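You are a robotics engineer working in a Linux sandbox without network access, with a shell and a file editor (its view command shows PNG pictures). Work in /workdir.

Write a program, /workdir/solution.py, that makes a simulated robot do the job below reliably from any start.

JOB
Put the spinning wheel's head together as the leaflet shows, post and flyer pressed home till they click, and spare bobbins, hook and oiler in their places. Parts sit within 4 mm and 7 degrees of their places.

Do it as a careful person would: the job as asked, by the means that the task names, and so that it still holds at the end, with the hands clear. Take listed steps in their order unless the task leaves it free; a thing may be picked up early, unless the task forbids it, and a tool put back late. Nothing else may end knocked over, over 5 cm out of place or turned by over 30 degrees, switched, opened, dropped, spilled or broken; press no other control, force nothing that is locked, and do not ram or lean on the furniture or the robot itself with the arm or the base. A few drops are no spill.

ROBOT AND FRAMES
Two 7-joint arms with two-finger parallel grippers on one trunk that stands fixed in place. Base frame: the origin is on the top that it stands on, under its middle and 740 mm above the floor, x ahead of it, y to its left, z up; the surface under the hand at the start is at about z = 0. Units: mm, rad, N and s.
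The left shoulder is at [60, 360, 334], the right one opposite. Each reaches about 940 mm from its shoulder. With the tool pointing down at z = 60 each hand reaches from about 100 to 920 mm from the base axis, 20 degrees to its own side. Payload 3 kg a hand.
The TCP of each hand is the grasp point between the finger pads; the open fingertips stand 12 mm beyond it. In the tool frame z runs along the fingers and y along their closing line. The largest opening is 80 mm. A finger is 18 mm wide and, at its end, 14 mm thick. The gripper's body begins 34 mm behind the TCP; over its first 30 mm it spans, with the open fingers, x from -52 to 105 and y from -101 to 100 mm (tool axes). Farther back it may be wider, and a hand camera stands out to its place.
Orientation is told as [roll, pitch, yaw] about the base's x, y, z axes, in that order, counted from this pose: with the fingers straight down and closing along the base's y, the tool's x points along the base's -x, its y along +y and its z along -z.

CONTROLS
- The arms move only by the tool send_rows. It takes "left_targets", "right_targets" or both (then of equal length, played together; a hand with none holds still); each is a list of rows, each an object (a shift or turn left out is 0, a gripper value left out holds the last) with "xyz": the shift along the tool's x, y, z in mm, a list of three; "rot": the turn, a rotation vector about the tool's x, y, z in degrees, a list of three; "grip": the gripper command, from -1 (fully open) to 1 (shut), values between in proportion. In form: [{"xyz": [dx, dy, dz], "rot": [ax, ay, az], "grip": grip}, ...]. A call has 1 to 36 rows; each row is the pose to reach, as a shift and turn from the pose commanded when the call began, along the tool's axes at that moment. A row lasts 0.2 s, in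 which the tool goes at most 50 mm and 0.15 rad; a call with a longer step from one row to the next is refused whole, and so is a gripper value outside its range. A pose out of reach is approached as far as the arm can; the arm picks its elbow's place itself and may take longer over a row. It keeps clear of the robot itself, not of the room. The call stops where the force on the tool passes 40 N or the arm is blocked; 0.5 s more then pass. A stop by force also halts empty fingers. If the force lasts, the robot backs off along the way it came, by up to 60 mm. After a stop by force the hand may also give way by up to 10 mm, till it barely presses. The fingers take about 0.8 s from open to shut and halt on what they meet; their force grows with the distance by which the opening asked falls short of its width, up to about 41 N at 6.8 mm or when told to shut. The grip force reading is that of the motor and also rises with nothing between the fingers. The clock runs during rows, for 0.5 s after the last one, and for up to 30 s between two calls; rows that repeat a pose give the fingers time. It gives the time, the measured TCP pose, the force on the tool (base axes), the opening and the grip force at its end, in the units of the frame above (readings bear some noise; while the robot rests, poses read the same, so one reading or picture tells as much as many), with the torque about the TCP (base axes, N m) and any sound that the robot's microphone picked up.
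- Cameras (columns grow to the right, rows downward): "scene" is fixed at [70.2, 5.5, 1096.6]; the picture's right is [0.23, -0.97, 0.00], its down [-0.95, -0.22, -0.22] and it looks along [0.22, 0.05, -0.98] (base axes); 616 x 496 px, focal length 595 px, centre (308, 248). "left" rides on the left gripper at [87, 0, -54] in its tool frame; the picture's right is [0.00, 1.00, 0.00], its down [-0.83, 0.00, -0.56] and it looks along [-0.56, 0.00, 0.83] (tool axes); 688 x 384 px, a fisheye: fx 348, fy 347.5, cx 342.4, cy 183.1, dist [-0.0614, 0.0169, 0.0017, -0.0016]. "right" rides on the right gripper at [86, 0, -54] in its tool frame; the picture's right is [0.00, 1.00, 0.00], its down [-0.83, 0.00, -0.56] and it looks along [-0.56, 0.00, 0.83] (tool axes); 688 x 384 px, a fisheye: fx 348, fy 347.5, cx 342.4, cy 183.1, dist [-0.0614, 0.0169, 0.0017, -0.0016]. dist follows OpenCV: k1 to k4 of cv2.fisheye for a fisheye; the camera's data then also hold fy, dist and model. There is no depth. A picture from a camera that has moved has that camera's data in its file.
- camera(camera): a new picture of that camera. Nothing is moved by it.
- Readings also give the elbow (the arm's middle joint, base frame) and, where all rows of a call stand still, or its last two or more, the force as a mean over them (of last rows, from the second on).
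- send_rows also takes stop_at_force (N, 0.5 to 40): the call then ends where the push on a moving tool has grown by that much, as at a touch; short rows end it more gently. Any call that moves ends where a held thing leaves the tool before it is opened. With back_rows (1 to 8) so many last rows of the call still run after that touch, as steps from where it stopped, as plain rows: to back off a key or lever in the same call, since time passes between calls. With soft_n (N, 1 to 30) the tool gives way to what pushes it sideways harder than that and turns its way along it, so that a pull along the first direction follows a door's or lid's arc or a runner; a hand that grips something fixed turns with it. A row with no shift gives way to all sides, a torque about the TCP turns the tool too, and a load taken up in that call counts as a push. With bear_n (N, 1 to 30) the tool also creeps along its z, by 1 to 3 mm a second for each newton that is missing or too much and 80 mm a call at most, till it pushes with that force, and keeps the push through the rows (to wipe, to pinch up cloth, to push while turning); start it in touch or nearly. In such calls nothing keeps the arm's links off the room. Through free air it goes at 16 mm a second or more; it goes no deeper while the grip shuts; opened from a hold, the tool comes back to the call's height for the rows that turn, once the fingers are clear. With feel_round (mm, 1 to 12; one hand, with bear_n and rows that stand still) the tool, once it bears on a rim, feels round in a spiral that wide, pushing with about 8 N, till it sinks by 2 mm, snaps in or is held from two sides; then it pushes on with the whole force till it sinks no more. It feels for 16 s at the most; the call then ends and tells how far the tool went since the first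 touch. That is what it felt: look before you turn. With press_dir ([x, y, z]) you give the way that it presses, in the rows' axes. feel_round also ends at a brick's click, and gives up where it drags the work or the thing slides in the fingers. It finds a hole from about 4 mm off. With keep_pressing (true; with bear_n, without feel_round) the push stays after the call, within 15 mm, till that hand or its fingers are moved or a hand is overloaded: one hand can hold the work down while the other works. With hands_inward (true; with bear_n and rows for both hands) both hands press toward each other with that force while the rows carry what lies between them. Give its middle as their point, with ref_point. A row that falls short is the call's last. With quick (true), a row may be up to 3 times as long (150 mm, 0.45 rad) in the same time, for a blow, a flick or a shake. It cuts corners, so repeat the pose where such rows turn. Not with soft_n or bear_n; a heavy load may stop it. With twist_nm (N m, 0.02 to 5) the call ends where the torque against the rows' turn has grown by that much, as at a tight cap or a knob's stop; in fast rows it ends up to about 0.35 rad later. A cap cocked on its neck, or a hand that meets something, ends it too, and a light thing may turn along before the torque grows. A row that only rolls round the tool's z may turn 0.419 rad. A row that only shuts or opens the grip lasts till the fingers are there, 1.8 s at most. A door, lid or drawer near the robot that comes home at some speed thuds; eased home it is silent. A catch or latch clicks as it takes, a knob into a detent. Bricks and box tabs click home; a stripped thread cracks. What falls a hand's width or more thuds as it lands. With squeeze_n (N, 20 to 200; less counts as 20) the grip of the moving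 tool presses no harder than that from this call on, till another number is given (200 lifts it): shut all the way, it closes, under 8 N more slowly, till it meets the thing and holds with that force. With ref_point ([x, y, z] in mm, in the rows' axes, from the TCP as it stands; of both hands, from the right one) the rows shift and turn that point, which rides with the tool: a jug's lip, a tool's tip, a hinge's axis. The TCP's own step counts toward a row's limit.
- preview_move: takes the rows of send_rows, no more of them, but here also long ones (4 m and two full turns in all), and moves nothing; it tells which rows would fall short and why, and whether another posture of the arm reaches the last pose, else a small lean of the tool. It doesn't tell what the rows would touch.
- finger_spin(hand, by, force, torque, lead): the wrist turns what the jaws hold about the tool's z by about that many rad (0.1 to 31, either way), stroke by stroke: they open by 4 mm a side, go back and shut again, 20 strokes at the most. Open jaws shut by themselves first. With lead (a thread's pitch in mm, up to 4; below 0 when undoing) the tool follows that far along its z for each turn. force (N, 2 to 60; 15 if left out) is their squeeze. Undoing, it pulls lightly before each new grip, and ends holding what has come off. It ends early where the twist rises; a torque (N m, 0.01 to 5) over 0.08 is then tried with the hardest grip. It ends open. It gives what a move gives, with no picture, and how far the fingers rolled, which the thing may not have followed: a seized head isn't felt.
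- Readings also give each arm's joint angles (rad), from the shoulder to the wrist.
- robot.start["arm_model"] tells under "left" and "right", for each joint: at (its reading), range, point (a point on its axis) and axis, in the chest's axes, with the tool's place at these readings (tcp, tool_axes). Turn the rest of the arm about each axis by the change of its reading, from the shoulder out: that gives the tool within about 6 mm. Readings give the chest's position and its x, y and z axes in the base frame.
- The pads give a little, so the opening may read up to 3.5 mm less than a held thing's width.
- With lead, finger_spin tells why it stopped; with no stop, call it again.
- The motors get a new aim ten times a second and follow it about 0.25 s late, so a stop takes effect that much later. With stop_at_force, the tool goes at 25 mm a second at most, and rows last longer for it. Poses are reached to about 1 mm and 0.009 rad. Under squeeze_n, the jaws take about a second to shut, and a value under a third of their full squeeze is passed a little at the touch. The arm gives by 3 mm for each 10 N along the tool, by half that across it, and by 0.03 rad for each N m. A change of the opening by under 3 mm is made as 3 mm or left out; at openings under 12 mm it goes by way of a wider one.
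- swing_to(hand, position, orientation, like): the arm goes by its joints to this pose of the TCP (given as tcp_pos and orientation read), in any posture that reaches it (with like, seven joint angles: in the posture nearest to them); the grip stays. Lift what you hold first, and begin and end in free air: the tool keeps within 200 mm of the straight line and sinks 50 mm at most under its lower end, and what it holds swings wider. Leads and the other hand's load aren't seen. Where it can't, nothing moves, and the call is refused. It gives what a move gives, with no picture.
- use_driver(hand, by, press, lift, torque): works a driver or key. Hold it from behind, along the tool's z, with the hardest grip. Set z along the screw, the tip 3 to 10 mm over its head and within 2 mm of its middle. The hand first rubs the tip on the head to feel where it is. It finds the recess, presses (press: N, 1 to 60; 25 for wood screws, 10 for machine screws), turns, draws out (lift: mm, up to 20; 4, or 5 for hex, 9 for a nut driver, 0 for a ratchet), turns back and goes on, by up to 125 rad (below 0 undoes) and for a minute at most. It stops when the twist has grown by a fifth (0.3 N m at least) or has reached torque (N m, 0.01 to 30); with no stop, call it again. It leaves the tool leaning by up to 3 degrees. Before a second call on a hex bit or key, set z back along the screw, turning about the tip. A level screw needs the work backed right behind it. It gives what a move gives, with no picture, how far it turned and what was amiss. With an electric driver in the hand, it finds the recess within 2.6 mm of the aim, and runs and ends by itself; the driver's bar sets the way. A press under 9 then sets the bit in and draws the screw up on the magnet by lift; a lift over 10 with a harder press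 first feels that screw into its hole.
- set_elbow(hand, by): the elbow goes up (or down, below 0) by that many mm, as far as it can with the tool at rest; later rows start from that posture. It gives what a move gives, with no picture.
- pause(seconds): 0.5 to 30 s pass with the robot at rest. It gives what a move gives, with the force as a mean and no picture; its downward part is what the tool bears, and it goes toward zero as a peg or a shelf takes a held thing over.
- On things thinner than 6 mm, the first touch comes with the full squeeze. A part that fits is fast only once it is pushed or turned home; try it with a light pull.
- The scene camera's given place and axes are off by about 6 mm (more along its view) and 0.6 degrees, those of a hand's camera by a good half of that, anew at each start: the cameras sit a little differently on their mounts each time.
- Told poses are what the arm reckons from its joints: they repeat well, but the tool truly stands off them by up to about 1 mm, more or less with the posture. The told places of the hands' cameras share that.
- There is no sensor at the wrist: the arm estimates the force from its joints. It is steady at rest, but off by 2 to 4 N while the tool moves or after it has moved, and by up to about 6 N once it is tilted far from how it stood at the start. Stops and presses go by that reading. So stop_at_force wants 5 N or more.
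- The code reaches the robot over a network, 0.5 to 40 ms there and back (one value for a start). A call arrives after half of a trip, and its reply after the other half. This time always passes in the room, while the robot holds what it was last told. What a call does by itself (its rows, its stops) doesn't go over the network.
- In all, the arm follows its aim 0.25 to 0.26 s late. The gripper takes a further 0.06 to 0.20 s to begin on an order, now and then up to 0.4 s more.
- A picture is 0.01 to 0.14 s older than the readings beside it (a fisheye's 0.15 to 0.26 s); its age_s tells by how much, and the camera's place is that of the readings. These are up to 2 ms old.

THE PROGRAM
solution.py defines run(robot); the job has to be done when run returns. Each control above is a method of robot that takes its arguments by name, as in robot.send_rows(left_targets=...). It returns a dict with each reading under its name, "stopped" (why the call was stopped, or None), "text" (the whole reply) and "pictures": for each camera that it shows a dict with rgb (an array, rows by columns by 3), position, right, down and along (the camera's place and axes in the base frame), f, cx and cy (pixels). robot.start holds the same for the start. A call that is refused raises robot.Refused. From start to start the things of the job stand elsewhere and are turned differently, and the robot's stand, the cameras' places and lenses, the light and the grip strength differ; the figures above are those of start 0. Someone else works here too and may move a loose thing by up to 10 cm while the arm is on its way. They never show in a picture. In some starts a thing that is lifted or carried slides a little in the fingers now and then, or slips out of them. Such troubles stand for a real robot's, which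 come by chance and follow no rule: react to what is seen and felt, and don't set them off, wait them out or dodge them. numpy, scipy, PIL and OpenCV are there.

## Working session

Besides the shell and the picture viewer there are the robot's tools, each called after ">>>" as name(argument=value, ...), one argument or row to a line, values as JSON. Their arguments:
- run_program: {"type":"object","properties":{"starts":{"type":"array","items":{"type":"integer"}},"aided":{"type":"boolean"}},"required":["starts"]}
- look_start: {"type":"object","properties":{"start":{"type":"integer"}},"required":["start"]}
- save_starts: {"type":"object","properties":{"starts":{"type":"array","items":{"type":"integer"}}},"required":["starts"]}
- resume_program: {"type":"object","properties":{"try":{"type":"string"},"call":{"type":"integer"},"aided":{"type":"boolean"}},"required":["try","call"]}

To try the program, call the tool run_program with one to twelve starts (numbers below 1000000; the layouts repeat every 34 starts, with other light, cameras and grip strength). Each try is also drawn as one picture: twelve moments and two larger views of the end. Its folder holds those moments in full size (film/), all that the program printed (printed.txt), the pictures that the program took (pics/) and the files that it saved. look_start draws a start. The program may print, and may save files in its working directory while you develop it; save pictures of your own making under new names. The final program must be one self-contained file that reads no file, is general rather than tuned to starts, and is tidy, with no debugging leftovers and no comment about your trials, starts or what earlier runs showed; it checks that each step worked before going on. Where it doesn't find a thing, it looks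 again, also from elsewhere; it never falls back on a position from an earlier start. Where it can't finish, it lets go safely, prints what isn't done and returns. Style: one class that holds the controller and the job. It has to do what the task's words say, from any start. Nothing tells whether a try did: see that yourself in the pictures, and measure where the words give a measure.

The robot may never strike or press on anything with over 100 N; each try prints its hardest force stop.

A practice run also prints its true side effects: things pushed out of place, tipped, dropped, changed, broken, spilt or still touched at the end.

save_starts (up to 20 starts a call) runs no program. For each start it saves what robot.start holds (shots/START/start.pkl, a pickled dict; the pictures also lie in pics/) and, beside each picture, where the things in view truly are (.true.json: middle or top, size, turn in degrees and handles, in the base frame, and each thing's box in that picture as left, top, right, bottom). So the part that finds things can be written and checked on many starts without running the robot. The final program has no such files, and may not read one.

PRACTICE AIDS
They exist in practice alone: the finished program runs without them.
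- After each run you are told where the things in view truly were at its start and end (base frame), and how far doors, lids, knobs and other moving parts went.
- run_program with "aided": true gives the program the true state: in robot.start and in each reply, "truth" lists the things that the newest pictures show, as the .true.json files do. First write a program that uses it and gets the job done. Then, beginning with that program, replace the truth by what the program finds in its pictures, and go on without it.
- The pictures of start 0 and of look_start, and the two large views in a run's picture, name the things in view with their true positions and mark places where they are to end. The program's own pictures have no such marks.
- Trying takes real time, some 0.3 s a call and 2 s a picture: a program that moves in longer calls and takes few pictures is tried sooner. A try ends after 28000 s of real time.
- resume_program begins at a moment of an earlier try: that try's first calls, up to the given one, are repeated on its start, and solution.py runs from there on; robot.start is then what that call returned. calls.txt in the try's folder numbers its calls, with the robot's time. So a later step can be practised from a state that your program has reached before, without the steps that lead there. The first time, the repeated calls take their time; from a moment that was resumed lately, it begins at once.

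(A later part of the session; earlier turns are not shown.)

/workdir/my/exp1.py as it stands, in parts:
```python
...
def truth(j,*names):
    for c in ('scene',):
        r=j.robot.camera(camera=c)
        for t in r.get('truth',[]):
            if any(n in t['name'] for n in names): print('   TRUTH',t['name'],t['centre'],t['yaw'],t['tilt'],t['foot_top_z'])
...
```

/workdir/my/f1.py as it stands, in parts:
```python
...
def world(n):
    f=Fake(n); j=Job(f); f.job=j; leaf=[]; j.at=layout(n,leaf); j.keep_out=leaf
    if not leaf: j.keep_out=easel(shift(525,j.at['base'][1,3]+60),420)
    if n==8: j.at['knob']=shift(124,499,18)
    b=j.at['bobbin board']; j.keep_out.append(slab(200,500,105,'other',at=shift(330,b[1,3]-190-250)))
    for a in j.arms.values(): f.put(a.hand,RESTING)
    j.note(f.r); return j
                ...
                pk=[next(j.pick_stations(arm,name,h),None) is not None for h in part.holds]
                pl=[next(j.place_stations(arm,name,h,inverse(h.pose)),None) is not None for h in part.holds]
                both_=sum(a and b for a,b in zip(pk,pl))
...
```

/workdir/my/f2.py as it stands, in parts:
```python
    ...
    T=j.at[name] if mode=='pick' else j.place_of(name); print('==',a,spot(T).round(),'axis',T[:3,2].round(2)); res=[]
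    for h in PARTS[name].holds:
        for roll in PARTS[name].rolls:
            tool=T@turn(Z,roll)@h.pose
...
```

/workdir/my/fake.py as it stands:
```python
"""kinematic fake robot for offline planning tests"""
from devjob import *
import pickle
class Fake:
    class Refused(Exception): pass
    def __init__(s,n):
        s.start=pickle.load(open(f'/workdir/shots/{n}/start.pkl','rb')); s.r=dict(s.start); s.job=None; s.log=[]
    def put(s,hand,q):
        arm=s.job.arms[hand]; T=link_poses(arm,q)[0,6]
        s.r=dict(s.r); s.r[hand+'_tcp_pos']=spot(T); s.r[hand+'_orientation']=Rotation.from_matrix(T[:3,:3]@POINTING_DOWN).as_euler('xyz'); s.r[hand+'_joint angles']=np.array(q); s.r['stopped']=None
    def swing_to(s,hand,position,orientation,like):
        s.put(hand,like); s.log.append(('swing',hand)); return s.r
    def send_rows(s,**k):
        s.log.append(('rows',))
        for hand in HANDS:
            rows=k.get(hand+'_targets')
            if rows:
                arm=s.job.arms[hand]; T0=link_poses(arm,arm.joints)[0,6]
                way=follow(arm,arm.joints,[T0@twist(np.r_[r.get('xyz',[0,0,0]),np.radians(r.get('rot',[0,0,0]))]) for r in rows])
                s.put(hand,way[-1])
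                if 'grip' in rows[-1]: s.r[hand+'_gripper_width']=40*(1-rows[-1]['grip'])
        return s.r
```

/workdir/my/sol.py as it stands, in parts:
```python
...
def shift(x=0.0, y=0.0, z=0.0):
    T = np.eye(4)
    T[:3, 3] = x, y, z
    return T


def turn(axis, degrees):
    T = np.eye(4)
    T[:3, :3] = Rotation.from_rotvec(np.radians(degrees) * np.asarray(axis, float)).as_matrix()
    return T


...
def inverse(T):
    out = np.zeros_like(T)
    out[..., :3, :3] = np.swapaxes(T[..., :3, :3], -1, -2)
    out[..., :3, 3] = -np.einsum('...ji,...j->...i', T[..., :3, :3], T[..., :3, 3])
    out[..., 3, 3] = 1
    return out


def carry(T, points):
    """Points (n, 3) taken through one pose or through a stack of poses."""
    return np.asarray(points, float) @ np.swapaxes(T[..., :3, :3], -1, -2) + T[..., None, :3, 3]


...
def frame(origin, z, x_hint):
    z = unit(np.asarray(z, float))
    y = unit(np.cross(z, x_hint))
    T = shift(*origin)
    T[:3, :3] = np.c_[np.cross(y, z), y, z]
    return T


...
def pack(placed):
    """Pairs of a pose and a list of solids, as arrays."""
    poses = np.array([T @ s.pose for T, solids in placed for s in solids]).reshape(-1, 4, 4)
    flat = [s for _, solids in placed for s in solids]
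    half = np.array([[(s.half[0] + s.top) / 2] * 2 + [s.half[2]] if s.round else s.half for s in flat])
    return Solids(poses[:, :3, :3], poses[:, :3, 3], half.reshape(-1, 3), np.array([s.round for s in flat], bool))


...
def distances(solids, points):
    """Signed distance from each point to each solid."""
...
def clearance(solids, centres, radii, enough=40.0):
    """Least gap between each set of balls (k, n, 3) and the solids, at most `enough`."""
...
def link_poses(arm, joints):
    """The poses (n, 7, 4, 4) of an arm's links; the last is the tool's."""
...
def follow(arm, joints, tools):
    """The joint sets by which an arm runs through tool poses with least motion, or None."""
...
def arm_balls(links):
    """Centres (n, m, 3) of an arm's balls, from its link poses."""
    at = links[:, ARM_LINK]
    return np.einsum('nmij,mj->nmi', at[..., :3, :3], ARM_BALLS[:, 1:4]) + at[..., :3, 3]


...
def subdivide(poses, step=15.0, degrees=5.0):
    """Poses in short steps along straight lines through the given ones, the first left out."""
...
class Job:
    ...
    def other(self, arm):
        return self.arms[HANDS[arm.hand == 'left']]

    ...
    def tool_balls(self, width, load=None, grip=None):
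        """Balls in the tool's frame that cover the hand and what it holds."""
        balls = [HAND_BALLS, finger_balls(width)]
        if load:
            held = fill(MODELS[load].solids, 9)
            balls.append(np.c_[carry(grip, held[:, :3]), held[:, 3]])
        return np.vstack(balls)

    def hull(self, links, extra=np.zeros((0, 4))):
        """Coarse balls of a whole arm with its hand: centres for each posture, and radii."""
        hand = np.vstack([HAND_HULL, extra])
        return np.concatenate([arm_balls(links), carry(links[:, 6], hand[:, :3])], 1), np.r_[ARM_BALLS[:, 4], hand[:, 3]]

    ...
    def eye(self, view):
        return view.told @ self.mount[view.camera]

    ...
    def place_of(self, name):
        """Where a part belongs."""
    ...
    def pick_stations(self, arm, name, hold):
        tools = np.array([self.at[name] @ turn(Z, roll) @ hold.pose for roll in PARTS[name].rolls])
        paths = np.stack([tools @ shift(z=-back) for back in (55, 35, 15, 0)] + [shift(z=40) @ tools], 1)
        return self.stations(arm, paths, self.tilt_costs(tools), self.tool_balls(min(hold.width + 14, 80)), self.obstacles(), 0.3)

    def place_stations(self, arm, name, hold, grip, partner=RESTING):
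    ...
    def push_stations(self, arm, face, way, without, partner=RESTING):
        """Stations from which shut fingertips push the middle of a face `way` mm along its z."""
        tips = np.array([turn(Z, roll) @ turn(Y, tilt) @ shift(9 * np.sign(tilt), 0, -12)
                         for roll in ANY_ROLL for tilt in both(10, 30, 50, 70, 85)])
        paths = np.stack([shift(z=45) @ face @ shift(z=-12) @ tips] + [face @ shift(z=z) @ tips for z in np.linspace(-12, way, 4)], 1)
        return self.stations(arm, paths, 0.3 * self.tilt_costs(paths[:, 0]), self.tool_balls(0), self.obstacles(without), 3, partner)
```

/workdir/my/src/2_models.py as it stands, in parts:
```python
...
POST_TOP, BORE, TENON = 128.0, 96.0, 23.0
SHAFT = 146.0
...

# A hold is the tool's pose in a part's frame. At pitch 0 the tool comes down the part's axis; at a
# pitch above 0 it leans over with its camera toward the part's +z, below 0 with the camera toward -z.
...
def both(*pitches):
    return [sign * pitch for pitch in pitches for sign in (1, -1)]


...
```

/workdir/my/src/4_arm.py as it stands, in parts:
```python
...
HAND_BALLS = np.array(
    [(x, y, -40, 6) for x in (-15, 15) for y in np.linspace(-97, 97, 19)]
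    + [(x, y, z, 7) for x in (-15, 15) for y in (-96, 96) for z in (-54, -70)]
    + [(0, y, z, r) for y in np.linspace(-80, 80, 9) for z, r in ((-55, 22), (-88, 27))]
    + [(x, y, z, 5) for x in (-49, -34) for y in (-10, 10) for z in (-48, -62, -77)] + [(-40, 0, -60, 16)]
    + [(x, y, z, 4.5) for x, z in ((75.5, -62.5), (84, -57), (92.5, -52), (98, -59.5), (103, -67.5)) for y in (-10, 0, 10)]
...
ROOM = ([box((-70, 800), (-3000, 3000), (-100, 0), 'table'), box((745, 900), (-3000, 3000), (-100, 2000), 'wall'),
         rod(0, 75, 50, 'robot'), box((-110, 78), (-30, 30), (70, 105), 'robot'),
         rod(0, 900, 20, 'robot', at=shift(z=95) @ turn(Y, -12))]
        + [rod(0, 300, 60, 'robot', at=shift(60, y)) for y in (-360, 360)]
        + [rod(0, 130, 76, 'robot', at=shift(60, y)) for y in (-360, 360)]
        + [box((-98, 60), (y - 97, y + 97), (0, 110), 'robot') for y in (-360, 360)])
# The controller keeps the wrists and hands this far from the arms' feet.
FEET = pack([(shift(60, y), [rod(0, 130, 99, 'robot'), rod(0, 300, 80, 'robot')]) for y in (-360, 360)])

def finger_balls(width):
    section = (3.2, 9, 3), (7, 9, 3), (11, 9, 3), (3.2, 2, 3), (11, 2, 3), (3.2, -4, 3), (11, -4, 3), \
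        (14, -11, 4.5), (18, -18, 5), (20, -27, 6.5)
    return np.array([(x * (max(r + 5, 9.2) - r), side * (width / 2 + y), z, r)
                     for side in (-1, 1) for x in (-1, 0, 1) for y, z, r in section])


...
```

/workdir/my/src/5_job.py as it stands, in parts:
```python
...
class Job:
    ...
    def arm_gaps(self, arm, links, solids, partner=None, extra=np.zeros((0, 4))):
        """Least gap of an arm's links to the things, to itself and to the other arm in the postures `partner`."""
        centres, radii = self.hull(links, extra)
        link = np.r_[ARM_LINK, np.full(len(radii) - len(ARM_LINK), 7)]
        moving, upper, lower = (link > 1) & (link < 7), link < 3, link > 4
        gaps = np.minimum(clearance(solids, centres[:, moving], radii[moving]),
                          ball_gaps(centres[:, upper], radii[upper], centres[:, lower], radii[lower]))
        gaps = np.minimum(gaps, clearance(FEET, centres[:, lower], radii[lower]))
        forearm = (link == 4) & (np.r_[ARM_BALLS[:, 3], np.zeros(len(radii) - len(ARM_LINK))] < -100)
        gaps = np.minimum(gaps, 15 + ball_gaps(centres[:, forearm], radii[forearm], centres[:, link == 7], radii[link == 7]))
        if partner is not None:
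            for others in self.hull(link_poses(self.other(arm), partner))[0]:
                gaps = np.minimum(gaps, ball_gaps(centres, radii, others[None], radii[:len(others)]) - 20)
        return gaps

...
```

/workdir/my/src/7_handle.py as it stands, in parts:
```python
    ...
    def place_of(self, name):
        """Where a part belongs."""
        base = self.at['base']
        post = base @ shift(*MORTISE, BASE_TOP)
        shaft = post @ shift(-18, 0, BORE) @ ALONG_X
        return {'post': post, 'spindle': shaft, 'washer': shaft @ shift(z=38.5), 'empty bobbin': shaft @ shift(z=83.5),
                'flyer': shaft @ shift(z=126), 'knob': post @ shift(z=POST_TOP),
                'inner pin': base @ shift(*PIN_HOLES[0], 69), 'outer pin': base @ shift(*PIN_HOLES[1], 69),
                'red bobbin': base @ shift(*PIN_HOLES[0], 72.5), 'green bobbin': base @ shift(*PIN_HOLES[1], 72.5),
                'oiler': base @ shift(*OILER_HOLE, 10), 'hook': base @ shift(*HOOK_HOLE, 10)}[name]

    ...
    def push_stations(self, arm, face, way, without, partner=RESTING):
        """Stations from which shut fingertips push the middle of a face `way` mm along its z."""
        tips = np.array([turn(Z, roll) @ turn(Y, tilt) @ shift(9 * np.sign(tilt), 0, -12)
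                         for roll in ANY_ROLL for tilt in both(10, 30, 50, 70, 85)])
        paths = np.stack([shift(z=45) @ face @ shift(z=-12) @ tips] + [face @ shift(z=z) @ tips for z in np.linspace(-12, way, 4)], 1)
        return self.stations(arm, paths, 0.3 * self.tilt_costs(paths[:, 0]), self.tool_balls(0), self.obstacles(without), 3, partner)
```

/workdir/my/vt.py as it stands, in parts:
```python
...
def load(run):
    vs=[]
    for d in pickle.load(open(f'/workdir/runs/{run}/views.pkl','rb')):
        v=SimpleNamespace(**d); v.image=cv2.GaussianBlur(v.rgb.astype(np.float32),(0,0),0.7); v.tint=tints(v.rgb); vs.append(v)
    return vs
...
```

```bash
cd /workdir/my; cat > f4.py <<'E'
from f1 import *
import re
j=world(0); R=j.arms['right']
body=pack([(np.eye(4),ROOM[5:])])
for yaw,z,tilt,Ts,q,t in pickle.load(open('../runs/020_start0/probe.pkl','rb')):
    m=re.search(r'\(row (\d+): ([^;]*);[^\d]*([\d.]+)',t)
    if not m: print(yaw,z,tilt,t[:80]); continue
    k=int(m[1])-1; T=Ts[k-1]; r=np.hypot(T[0,3]-60,T[1,3]-360)
    way=follow(R,q,subdivide([link_poses(R,q)[0,6],Ts[0],T],30))
    if way is None: print(yaw,z,tilt,r,m[2],'nofollow'); continue
    links=link_poses(R,way[-1]); B=j.tool_balls(80); d=distances(body,carry(T,B[:,:3])).min(1)-B[:,3]
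    c,rad=j.hull(links); da=distances(body,arm_balls(links)[0]).min(1)-ARM_BALLS[:,4]
    print('yaw %3d z %3d tilt %2d last ok r=%d'%(yaw,z,tilt,r),m[2][-12:],m[3],'hand gap %.0f'%d.min(),B[d.argmin()].round(),'arm gap %.0f'%da.min(),ARM_LINK[da.argmin()],'FEET %.0f'%clearance(FEET,c[:,19:],rad[19:])[0])
E
python3 f4.py
```

```text
yaw   0 z  30 tilt  0 last ok r=154 robot's body 8.0 hand gap 23 [-40.   0. -60.  16.] arm gap -120 0 FEET -6
yaw   0 z  70 tilt  0 last ok r=154 robot's body 8.0 hand gap 23 [-40.   0. -60.  16.] arm gap -120 0 FEET -6
yaw   0 z 110 tilt  0 last ok r=150 he other arm 7.0 hand gap 33 [-49. -10. -48.   5.] arm gap -120 0 FEET 8
yaw   0 z 200 tilt  0 last ok r=150 he other arm 8.0 hand gap 34 [-40.   0. -60.  16.] arm gap -120 0 FEET 8
yaw   0 z  50 tilt 30 last ok r=130 robot's body 3.0 hand gap 31 [-49. -10. -48.   5.] arm gap -120 0 FEET 5
yaw   0 z 130 tilt 30 last ok r=110 he other arm 7.0 hand gap 27 [-49. -10. -48.   5.] arm gap -120 0 FEET -7
yaw   0 z 130 tilt 60 last ok r=110 robot's body 8.0 hand gap 29 [ -6. -43.   9.   3.] arm gap -120 0 FEET -6
yaw  45 z  30 tilt  0 last ok r=174 robot's body 8.0 hand gap 28 [  0. -80. -88.  27.] arm gap -120 0 FEET -5
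yaw  45 z  70 tilt  0 last ok r=170 robot's body 6.0 hand gap 25 [-15. -96. -54.   7.] arm gap -120 0 FEET -8
yaw  45 z 110 tilt  0 last ok r=164 robot's body 5.0 hand gap 28 [-15. -97. -40.   6.] arm gap -120 0 FEET 4
yaw  45 z 200 tilt  0 last ok r=154 he other arm 4.0 hand gap 27 [  0. -80. -88.  27.] arm gap -120 0 FEET -5
yaw  45 z  50 tilt 30 last ok r=144 robot's body 4.0 hand gap 31 [-15. -97. -40.   6.] arm gap -120 0 FEET 5
yaw  45 z 130 tilt 30 last ok r=144 robot's body 4.0 hand gap 33 [ -6. -51.   9.   3.] arm gap -120 0 FEET 12
yaw  45 z 130 tilt 60 last ok r=124 robot's body 6.0 hand gap 34 [ -6. -43.   9.   3.] arm gap -120 0 FEET 9
yaw  90 z  30 tilt  0 last ok r=204 robot's body 5.0 hand gap 22 [  0. -80. -88.  27.] arm gap -120 0 FEET -4
yaw  90 z  70 tilt  0 last ok r=204 robot's body 5.0 hand gap 27 [  0. -80. -55.  22.] arm gap -120 0 FEET -3
yaw  90 z 110 tilt  0 last ok r=199 robot's body 8.0 hand gap 28 [-15. -97. -40.   6.] arm gap -120 0 FEET 10
yaw  90 z 200 tilt  0 last ok r=199 he other arm 4.0 hand gap 33 [  0. -80. -88.  27.] arm gap -120 0 FEET 10
yaw  90 z  50 tilt 30 last ok r=170 robot's body 5.0 hand gap 25 [-15. -97. -40.   6.] arm gap -120 0 FEET 7
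yaw  90 z 130 tilt 30 last ok r=160 robot's body 3.0 hand gap 31 [-15. -97. -40.   6.] arm gap -120 0 FEET 14
yaw  90 z 130 tilt 60 last ok r=104 he other arm 6.0 hand gap 9 [  0. -51.   9.   3.] arm gap -120 0 FEET -12
yaw 135 z  30 tilt  0 last ok r=180 robot's body 4.0 hand gap 28 [ 15. -96. -54.   7.] arm gap -120 0 FEET -1
yaw 135 z  70 tilt  0 last ok r=174 robot's body 4.0 hand gap 23 [ 15. -97. -40.   6.] arm gap -120 0 FEET -4
yaw 135 z 110 tilt  0 last ok r=164 robot's body 8.0 hand gap 28 [ 15. -97. -40.   6.] arm gap -120 0 FEET 4
yaw 135 z 200 tilt  0 last ok r=199 he other arm 4.0 hand gap 67 [  0. -80. -88.  27.] arm gap -120 0 FEET 37
yaw 135 z  50 tilt 30 last ok r=144 robot's body 4.0 hand gap 27 [ 15. -97. -40.   6.] arm gap -120 0 FEET 5
yaw 135 z 130 tilt 30 last ok r=144 robot's body 4.0 hand gap 33 [  6. -51.   9.   3.] arm gap -120 0 FEET 12
yaw 135 z 130 tilt 60 last ok r=124 robot's body 7.0 hand gap 34 [  6. -43.   9.   3.] arm gap -120 0 FEET 9
yaw 180 z  30 tilt  0 last ok r=214 robot's body 5.0 hand gap 32 [103.   0. -68.   4.] arm gap -120 0 FEET -2
yaw 180 z  70 tilt  0 last ok r=214 robot's body 5.0 hand gap 32 [103.   0. -68.   4.] arm gap -120 0 FEET -1
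yaw 180 z 110 tilt  0 last ok r=189 he other arm 5.0 hand gap 22 [103.   0. -68.   4.] arm gap -120 0 FEET -8
yaw 180 z 200 tilt  0 last ok r=180 he other arm 7.0 hand gap 12 [103.   0. -68.   4.] arm gap -120 0 FEET -18
yaw 180 z  50 tilt 30 last ok r=164 robot's body 5.0 hand gap 32 [ 92.   0. -52.   4.] arm gap -120 0 FEET 5
yaw 180 z 130 tilt 30 last ok r=114 he other arm 5.0 hand gap -5 [103.   0. -68.   4.] arm gap -120 0 FEET -38
yaw 180 z 130 tilt 60 last ok r=114 robot's body 3.0 hand gap 34 [  6. -43.   9.   3.] arm gap -120 0 FEET -1
```

```bash
cd /workdir/my; python3 - <<'E'
p='src/2_models.py'; s=open(p).read()
a=s.index("# A hold is the tool's pose")
s=s[:a]+'''# A hold is the tool's pose in a part's frame. With the fingers in the way, the part has to be let go
# `early` mm before it is home; a hold whose `early` is None serves only to move the part elsewhere.
Hold = namedtuple('Hold', 'pose width cost early')
Part = namedtuple('Part', 'holds rolls squeeze entry')
ANY_ROLL, HALF_TURNS = range(0, 360, 15), (0, 180)


def holds(height, width, pitches, cost=0.0, short=0.0, rolls=(0,), early=0.0):
    """Holds across a part: down its axis at pitch 0, else leaning over, with the camera on either side."""
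    return [Hold(turn(Z, roll) @ shift(z=height) @ turn(Y, side * pitch + 180) @ shift(z=-short), width, cost, early)
            for pitch in pitches for side in ((1, -1) if pitch else (1,)) for roll in rolls]


def pinches(height, width, radius, cost=0.0, early=0.0):
    """Holds from the side that close along a part's axis."""
    return [Hold(frame((radius, 0, height), -X, side * Y), width, cost, early) for side in (1, -1)]


def post_holds(roll, width):
    return (holds(110, width, (0, 15, 30, 45, 60, 75), rolls=[roll]) + holds(85, width, (60, 75, 90), rolls=[roll])
            + holds(62, width, (60, 75, 90), 0.2, 6, [roll])
            + [hold for z in (12, 37, 62, 90, 118) for hold in holds(z, width, (55, 90, 125), 0, 9, [roll], None)])


PIN_PART = Part(holds(48, 8, (0, 15, 30), 0.2) + holds(15, 8, (45, 60), 0.1) + holds(45, 8, (45, 60, 75, 90), 0.4)
                + holds(0, 8, (90,), 0, 7.5, early=None) + holds(40, 8, (90,), 0.5, 7.5), ANY_ROLL, 200, 20)
SPARE_BOBBIN = Part(holds(39, 52, (0, 15, 30, 45), short=3) + holds(20, 43, (45, 60, 75, 90), 0.6), ANY_ROLL, 200, 100)
PARTS = {
    'post': Part(post_holds(0, 40) + post_holds(90, 36), HALF_TURNS, 200, TENON),
    'spindle': Part(holds(-10, 54, (105, 120), short=-2) + holds(45, 8, (60, 75, 90, 105, 120), 0.5, early=64)
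                    + holds(75, 8, (75, 90, 105), 0.9, early=94), ANY_ROLL, 200, SHAFT),
    'washer': Part(holds(5, 28, (90,), short=8, early=2.5) + holds(4, 28, (75,), short=10, early=5)
                   + pinches(0, 5, 18.5, 0.8, 35) + holds(9, 28, (0,), 1.5, early=90), ANY_ROLL, 20, 110),
    'empty bobbin': Part(holds(0, 20.6, (90,)) + holds(-8, 20.6, (75,), 0.3) + holds(8, 20.6, (105,), 0.3)
                         + holds(39, 52, (30, 45, 60, 75, 90), 0.8) + holds(39, 52, (0,), 1.0, 3, early=None)
                         + pinches(39, 7.2, 25, 1.0) + pinches(-39, 7.2, 25, 1.5, 35), ANY_ROLL, 200, 105),
    'flyer': Part(holds(31.5, 16, (90, 75), short=3, rolls=(0, 15, -15)) + holds(33, 16, (100, 108), 0.1, 4, (0, 10, -10))
                  + holds(35, 16, (60, 45), 0.4), HALF_TURNS, 200, 20),
    'knob': Part(holds(16, 22, (0, 15)) + holds(17, 22, (30, 45, 60)) + holds(13, 22, (75, 90, 105), 0.3, 4)
                 + pinches(2, 40, 5, 0, None), ANY_ROLL, 20, 18),
    'inner pin': PIN_PART,
    'outer pin': PIN_PART,
    'red bobbin': SPARE_BOBBIN,
    'green bobbin': SPARE_BOBBIN,
    'oiler': Part(holds(50, 24, (0, 15)) + holds(47, 24, (30,)) + holds(43, 24, (45, 60, 75), 0.1)
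                  + holds(50, 24, (15, 30), 0.8, early=12) + holds(43, 24, (45, 60, 75, 90), 0.8, 3, early=12),
                  ANY_ROLL, 20, 20),
    'hook': Part(holds(46, 14, (40, 50, 60, 70, 80)) + holds(46, 14, (40, 55, 70, 90), 0.8, 5, early=12)
                 + holds(85, 1.6, (0, 15, 30), 3.0), ANY_ROLL, 200, 20),
}
'''
open(p,'w').write(s)
p='src/4_arm.py'; s=open(p).read()
a=s.index("# The controller keeps the wrists"); b=s.index("def finger_balls")
s=s[:a]+"TRUNK = pack([(np.eye(4), ROOM[2:])])\n\n\n"+s[b:]
open(p,'w').write(s)
p='src/5_job.py'; s=open(p).read()
s=s.replace('''        gaps = np.minimum(gaps, clearance(FEET, centres[:, lower], radii[lower]))
''','''        hand = np.vstack([HAND_BALLS[::2], finger_balls(30)[::7]])
        gaps = np.minimum(gaps, clearance(TRUNK, carry(links[:, 6], hand[:, :3]), hand[:, 3], 62) - 22)
        gaps = np.minimum(gaps, clearance(TRUNK, centres[:, moving & lower], radii[moving & lower], 52) - 12)
''')
open(p,'w').write(s)
p='src/7_handle.py'; s=open(p).read()
s=s.replace("shaft @ shift(z=126)","shaft @ shift(z=130)").replace("both(10, 30, 50, 70, 85)","(10, 30, 50, 70, 85, -10, -30, -50, -70, -85)")
open(p,'w').write(s)
p='f1.py'; s=open(p).read()
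s=s.replace("pl=[next(","pl=[h.early is not None and next(")
open(p,'w').write(s)
p='f2.py'; s=open(p).read()
s=s.replace("    for h in PARTS[name].holds:\n","    for h in [h for h in PARTS[name].holds if mode=='pick' or h.early is not None]:\n")
open(p,'w').write(s)
E
./build.sh; export OMP_NUM_THREADS=1 OPENBLAS_NUM_THREADS=1; python3 f1.py $(seq -s, 0 16) > o1.txt & python3 f1.py $(seq -s, 17 33) > o2.txt; wait; cat o1.txt o2.txt | sed 's/[a-z]*:LR //g'
```

```text
Still running in the background as job /tmp/bash_jobs.1000/80795e0b1383 (pid 4141).
```

```bash
cd /workdir/my; cat /tmp/bash_jobs.1000/80795e0b1383/rc 2>/dev/null; ps aux | grep f1.py | head -3; cat o1.txt o2.txt | sed 's/[a-z]*:LR //g'
```

```text
0
agent     4172  0.0  0.0   4320  2596 ?        S    14:36   0:00 grep f1.py
 0 (284,15,-171) po:Lq 31s
 1 (185,-92,78) fl:qR grb:qR oi:pp! 26s
 2 (337,36,-94) po:xx! 35s
 3 (333,-14,-94) po:qR 41s
 4 (307,447,-84) po:Lq sp:L- wa:Lp fl:xR kn:Lq inp:Lq oup:Lq oi:L- ho:L- 24s
 5 (281,-82,179) emb:qR fl:qR reb:qR grb:qR 59s
 6 (309,448,109) po:Lq sp:Lq wa:Lp emb:Lp fl:Lp kn:Lq inp:Lq oup:L- reb:pp! grb:Lp oi:Lq ho:Lq 32s
 7 (288,-52,-111) po:xq! 53s
 8 (248,240,-85) po:Lq sp:L- kn:Lq inp:Lq oi:Lq ho:Lq 40s
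 9 (302,-226,-2) emb:qR fl:qR reb:qR grb:qR 30s
10 (228,10,-103) kn:Lq 36s
11 (302,131,22) po:Lq kn:Lq ho:Lq 28s
12 (276,253,-80) po:Lq sp:L- kn:Lq inp:Lq oi:Lq ho:Lq 20s
13 (256,-108,-83) po:qq! fl:Lx grb:qR 27s
14 (265,-90,-22) 34s
15 (296,109,-178) po:qq! sp:Lq oi:Lq ho:Lq 32s
16 (243,-45,124) po:Lq 42s
17 (307,-151,-85) po:xx! emb:qq! fl:qR grb:qR 26s
18 (296,240,-77) po:Lq sp:L- inp:Lq oi:Lq ho:Lq 22s
19 (305,236,-88) po:Lq sp:L- kn:xq! inp:Lq oup:Lq ho:Lq 24s
20 (302,247,-88) sp:L- kn:Lq inp:Lq oi:Lq ho:Lq 28s
21 (229,105,1) po:xq! sp:-p! oi:Lq 43s
22 (317,-149,91) po:xx! emb:qR fl:qR reb:qR grb:qR 46s
23 (308,-71,170) 51s
24 (247,-37,-175) po:xx! 55s
25 (255,-109,8) oi:xx! 54s
26 (297,338,176) po:xq! sp:Lq wa:Lx emb:Lp fl:pp! kn:Lq inp:Lq oup:Lq oi:Lq ho:Lq 28s
27 (229,-91,17) po:xx! sp:Lp oi:pp! 31s
28 (313,240,-18) po:xq! sp:Lq kn:Lq inp:Lq oi:Lq ho:Lq 23s
29 (217,-48,51) oi:pp! 30s
30 (250,-137,24) po:Lx sp:pR 30s
31 (265,165,-3) po:Lq sp:xR kn:Lq oi:p-! ho:Lx 31s
32 (257,48,-162) po:Lq emb:Lx 40s
33 (227,53,-35) po:Lq kn:xx! 39s
```

```bash
cd /workdir/my; cat > f5.py <<'E'
from f1 import *
for n in map(int,sys.argv[1].split(',')):
    j=world(n); b=j.at['base']; t=time.time(); print('%2d (%d,%d,%d)'%(n,b[0,3],b[1,3],np.degrees(np.arctan2(b[1,0],b[0,0]))),end=' ')
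    for name in ('post','spindle'): j.at[name]=j.place_of(name)
    face=j.at['spindle']@shift(z=-24)
    print('solo',[a.hand[0] for a in j.arms.values() if next(j.push_stations(a,face@shift(z=-8),8,['spindle']),None)],end=' ')
    for name in ('washer','empty bobbin','flyer'):
        out=''
        for B in j.arms.values():
            A=j.other(B); res='-'; cands=[]
            for h in PARTS[name].holds:
                if h.early is None: continue
                pk=next(j.pick_stations(B,name,h),None)
                for k,st in zip(range(3),j.place_stations(B,name,h,inverse(h.pose))): cands.append((st.cost+h.cost+(pk.cost if pk else 100),st))
            for k,(c,st) in enumerate(sorted(cands,key=lambda c:c[0])[:25]):
                res='s' if res=='-' else res
                way=follow(B,st.joints,st.path)
                if next(j.push_stations(A,face@shift(z=-8),8,['spindle'],way[[0,4,6]]),None): res=(B.hand[0].upper() if c<100 else B.hand[0])+str(k); break
            out+=res+' '
        print(name[:2]+':'+out,end=' ')
        j.at[name]=j.place_of(name)
    print('%.0fs'%(time.time()-t),flush=True)
E
export OMP_NUM_THREADS=1 OPENBLAS_NUM_THREADS=1; timeout 560 python3 f5.py $(seq -s, 0 16) > o1.txt & timeout 560 python3 f5.py $(seq -s, 17 33) > o2.txt; wait; cat o1.txt o2.txt
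```

```text
 0 (284,15,-171) solo ['l', 'r'] wa:L0 R6  em:L1 R2  fl:L0 R0  15s
 1 (185,-92,78) solo ['l', 'r'] wa:L12 s  em:l7 s  fl:l0 R0  13s
 2 (337,36,-94) solo ['l', 'r'] wa:l15 R2  em:L1 R0  fl:L1 R0  13s
 3 (333,-14,-94) solo ['l', 'r'] wa:L0 R1  em:L3 R0  fl:L0 R0  8s
 4 (307,447,-84) solo ['l'] wa:s -  em:s R0  fl:s R0  9s
 5 (281,-82,179) solo ['l', 'r'] wa:s s  em:l9 R3  fl:l0 R0  21s
 6 (309,448,109) solo ['l', 'r'] wa:L0 -  em:L0 -  fl:L0 -  5s
 7 (288,-52,-111) solo ['l', 'r'] wa:l9 R2  em:L11 R0  fl:L0 R0  19s
 8 (248,240,-85) solo ['l'] wa:s R0  em:s R0  fl:s R0  13s
 9 (302,-226,-2) solo ['l', 'r'] wa:l12 s  em:l0 R8  fl:l0 R0  13s
10 (228,10,-103) solo ['l', 'r'] wa:L14 R3  em:L3 R0  fl:L0 R0  15s
11 (302,131,22) solo ['l', 'r'] wa:l4 r8  em:L1 R7  fl:L0 R0  16s
12 (276,253,-80) solo ['l'] wa:s r6  em:s R2  fl:s R0  10s
13 (256,-108,-83) solo ['l', 'r'] wa:l10 R0  em:L5 R0  fl:l3 r0  12s
14 (265,-90,-22) solo ['l', 'r'] wa:L1 R4  em:L3 R0  fl:L0 R0  11s
15 (296,109,-178) solo ['l', 'r'] wa:s s  em:s R4  fl:L0 R0  17s
16 (243,-45,124) solo ['l', 'r'] wa:L2 r9  em:L0 R5  fl:L0 R0  16s
17 (307,-151,-85) solo ['l', 'r'] wa:l8 r6  em:l2 r0  fl:l0 R0  9s
18 (296,240,-77) solo ['l'] wa:s r6  em:s R1  fl:s R0  11s
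19 (305,236,-88) solo ['l', 'r'] wa:s R4  em:s R0  fl:s R0  13s
20 (302,247,-88) solo ['l', 'r'] wa:s R0  em:s R0  fl:s R0  10s
21 (229,105,1) solo ['l', 'r'] wa:s s  em:L4 R6  fl:L2 R0  15s
22 (317,-149,91) solo ['l', 'r'] wa:L5 s  em:l0 R14  fl:l0 s  15s
23 (308,-71,170) solo ['l', 'r'] wa:l14 r13  em:L3 r4  fl:L0 R0  16s
24 (247,-37,-175) solo ['l', 'r'] wa:L2 R1  em:L2 R3  fl:L0 R0  15s
25 (255,-109,8) solo ['l', 'r'] wa:L0 R0  em:L3 R0  fl:L0 R0  10s
26 (297,338,176) solo ['l', 'r'] wa:L0 s  em:L0 -  fl:- -  6s
27 (229,-91,17) solo ['l', 'r'] wa:L0 R0  em:L1 R0  fl:L0 R0  9s
28 (313,240,-18) solo ['l', 'r'] wa:s s  em:L3 R6  fl:L0 R1  10s
29 (217,-48,51) solo ['l', 'r'] wa:l10 R5  em:L2 R8  fl:L0 R0  12s
30 (250,-137,24) solo ['r'] wa:s s  em:s r24  fl:l2 R3  15s
31 (265,165,-3) solo ['l', 'r'] wa:l12 R5  em:L0 R0  fl:L0 R0  13s
32 (257,48,-162) solo ['l', 'r'] wa:l8 r7  em:l4 r2  fl:L0 R0  17s
33 (227,53,-35) solo ['l', 'r'] wa:L14 r18  em:L5 R5  fl:l6 R0  12s
```

```bash
cd /workdir/my
python3 - <<'E'
import pickle,glob,numpy as np
for r in sorted(glob.glob('/workdir/runs/018*')):
    T=pickle.load(open(r+'/truth.pkl','rb')); seen={}
    for k,v in enumerate(T):
        for t in v:
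            if any(w in t['name'] for w in('pin','candle','cup','bell')): continue
            if t['name'] in seen and np.abs(np.subtract(seen[t['name']],t['centre'])).max()>2: print(r[-7:],k,t['name'],seen[t['name']],t['centre'])
            seen[t['name']]=t['centre']
E
sed -n 1,60p dims.py; cat t18.py | head -40
```

```text
"""fit model dimensions to logged views"""
from vt import *
from scipy.spatial import cKDTree
from scipy.optimize import least_squares
def fitdims(j,name,make,p0,views,sig=(5,5,5,.05,.05,.05),reaches=(4,3,2,1.5),hand=None,pose=None,fixed=(),prior=3.0):
    keys=[k for k in p0 if k not in fixed]; P=dict(p0); T0=j.at[name] if pose is None else pose
    sig=np.maximum(np.array(sig,float),1e-6); A=shift(*T0[:3,3]) if hand is None else np.eye(4)
    x=np.zeros(6+len(keys)); x0=np.array([p0[k] for k in keys],float)
    def unpack(x):
        P=dict(p0); P.update(zip(keys,x0+x[6:])); return A@twist(x[:6]*sig)@inverse(A)@T0,P
    bl=[j.blockers(v,[name]) for v in views]
    def mk(P,v):
        return make(SimpleNamespace(**P),v) if make.__code__.co_argcount==2 else make(SimpleNamespace(**P))
    def H(v): return v.tools[v.camera] if hand else np.eye(4)
    def E(v): return j.eye(v)@(np.eye(4) if hand else getattr(v,'wob',np.eye(4)))
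    for reach in reaches:
        T,P=unpack(x); data=[]
        for v,b in zip(views,bl):
            line=j.traced(v,E(v),mk(P,v),H(v)@T,b)
            if len(line.run)<8: data.append(None); continue
            miss,clear=nearest_edges(v,line.pixels,line.normals,line.run,reach)
            data.append((line,line.pixels+miss[:,None]*line.normals,np.sqrt(clear*line.weight)))
        def res(x):
            T,P=unpack(x); out=[]
            for v,d in zip(views,data):
                if d is None: continue
                tc=inverse(E(v))@H(v)@T; o=spot(inverse(tc)); m=mk(P,v)
                l=outline(m,o,1.5*np.linalg.norm(o-np.mean([s.pose[:3,3] for s in m.solids],0))/v.focal[0])
                idx=cKDTree(np.c_[l.points,3*l.outward,l.run*20.]).query(np.c_[d[0].points,3*d[0].outward,d[0].run*20.])[1]
                px,nn=drawn(v,carry(tc,l.points[idx]),l.outward[idx]@tc[:3,:3].T,l.along[idx]@tc[:3,:3].T)
                r=np.sum((d[1]-px)*nn,1); s=.35*reach
                out.append(.5*d[2]*s*np.sign(r)*np.sqrt(np.log1p((r/s)**2)))
            return np.concatenate(out+[x[:6],x[6:]/prior])
        for it in range(3):
            r=res(x); J=np.array([(res(x+e)-res(x-e))/(2*e.sum()) for e in np.diag(np.r_[np.minimum(np.array([.05]*3+[.001]*3)/sig,.1),[.05]*len(keys)])]).T
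            x=x-1.3*np.linalg.solve(J.T@J,J.T@r)
    T,P=unpack(x); sd=np.sqrt(np.diag(np.linalg.inv(J.T@J)))
    print(name,'d pose',untwist(inverse(A)@T@inverse(T0)@A),{k:'%.2f±%.2f'%(P[k],s) for k,s in zip(keys,sd[6:])})
    j.dbg=[]
    for i,(v,b) in enumerate(zip(views,bl)):
        line=j.traced(v,E(v),mk(P,v),H(v)@T,b)
        if len(line.run)>=8: j.dbg.append((i,0,line)+nearest_edges(v,line.pixels,line.normals,line.run,2)+(None,))
    return T,P
def calibrated():
    vs=load('010_start0'); j=job(0); c=pickle.load(open('/workdir/my/cal10.pkl','rb')); j.mount=c['mount']; j.at.update(c['at'])
    for v,w in zip(vs,c['wob']): v.wob=w
    return j,vs
def rect(j,v,T,xr,yr,res,step=5,gain=1.5):
    from lib import grid
    xs=np.arange(xr[0],xr[1],res); ys=np.arange(yr[1],yr[0],-res)
    P=np.stack(np.broadcast_arrays(xs[None],ys[:,None],0*xs[None]),-1)
    eye=j.eye(v)@getattr(v,'wob',np.eye(4))
    uv=project(v,carry(inverse(eye)@T,P.reshape(-1,3))).reshape(P.shape[:2]+(2,)).astype(np.float32)
    return grid(cv2.remap(v.rgb,uv[...,0],uv[...,1],cv2.INTER_CUBIC),xs,ys,step,gain)
from vt import *
def inhand(run,k,reaches=(12,8,5,3,2,1.5)):
    v=load(run)[k]; j=job(0); j.at=dict(v.at); j.mount=v.mount
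    w,l,g=v.holds[v.camera]
    it=item(l,g,(4,.3,4,.005,.1,.005),hand=v.camera,axes=np.eye(4)); j.fit([it],[v],reaches)
    print(run,k,l,w,untwist(it.pose@inverse(g))*(1,1,1,57.3,57.3,57.3),'%.2f'%it.support,it.spread[[0,2,4]]*(1,1,57.3))
for k in (5,6,7,8,9,10): inhand('016_start0',k,(5,3,2,1.5))
for k in (13,14,15,16,17,18): inhand('016_start0',k)
for k in (3,4,5,6): inhand('014_start0',k,(5,3,2,1.5))
for k in (1,2,3,4,5): inhand('011_start0',k,(5,3,2,1.5))
```

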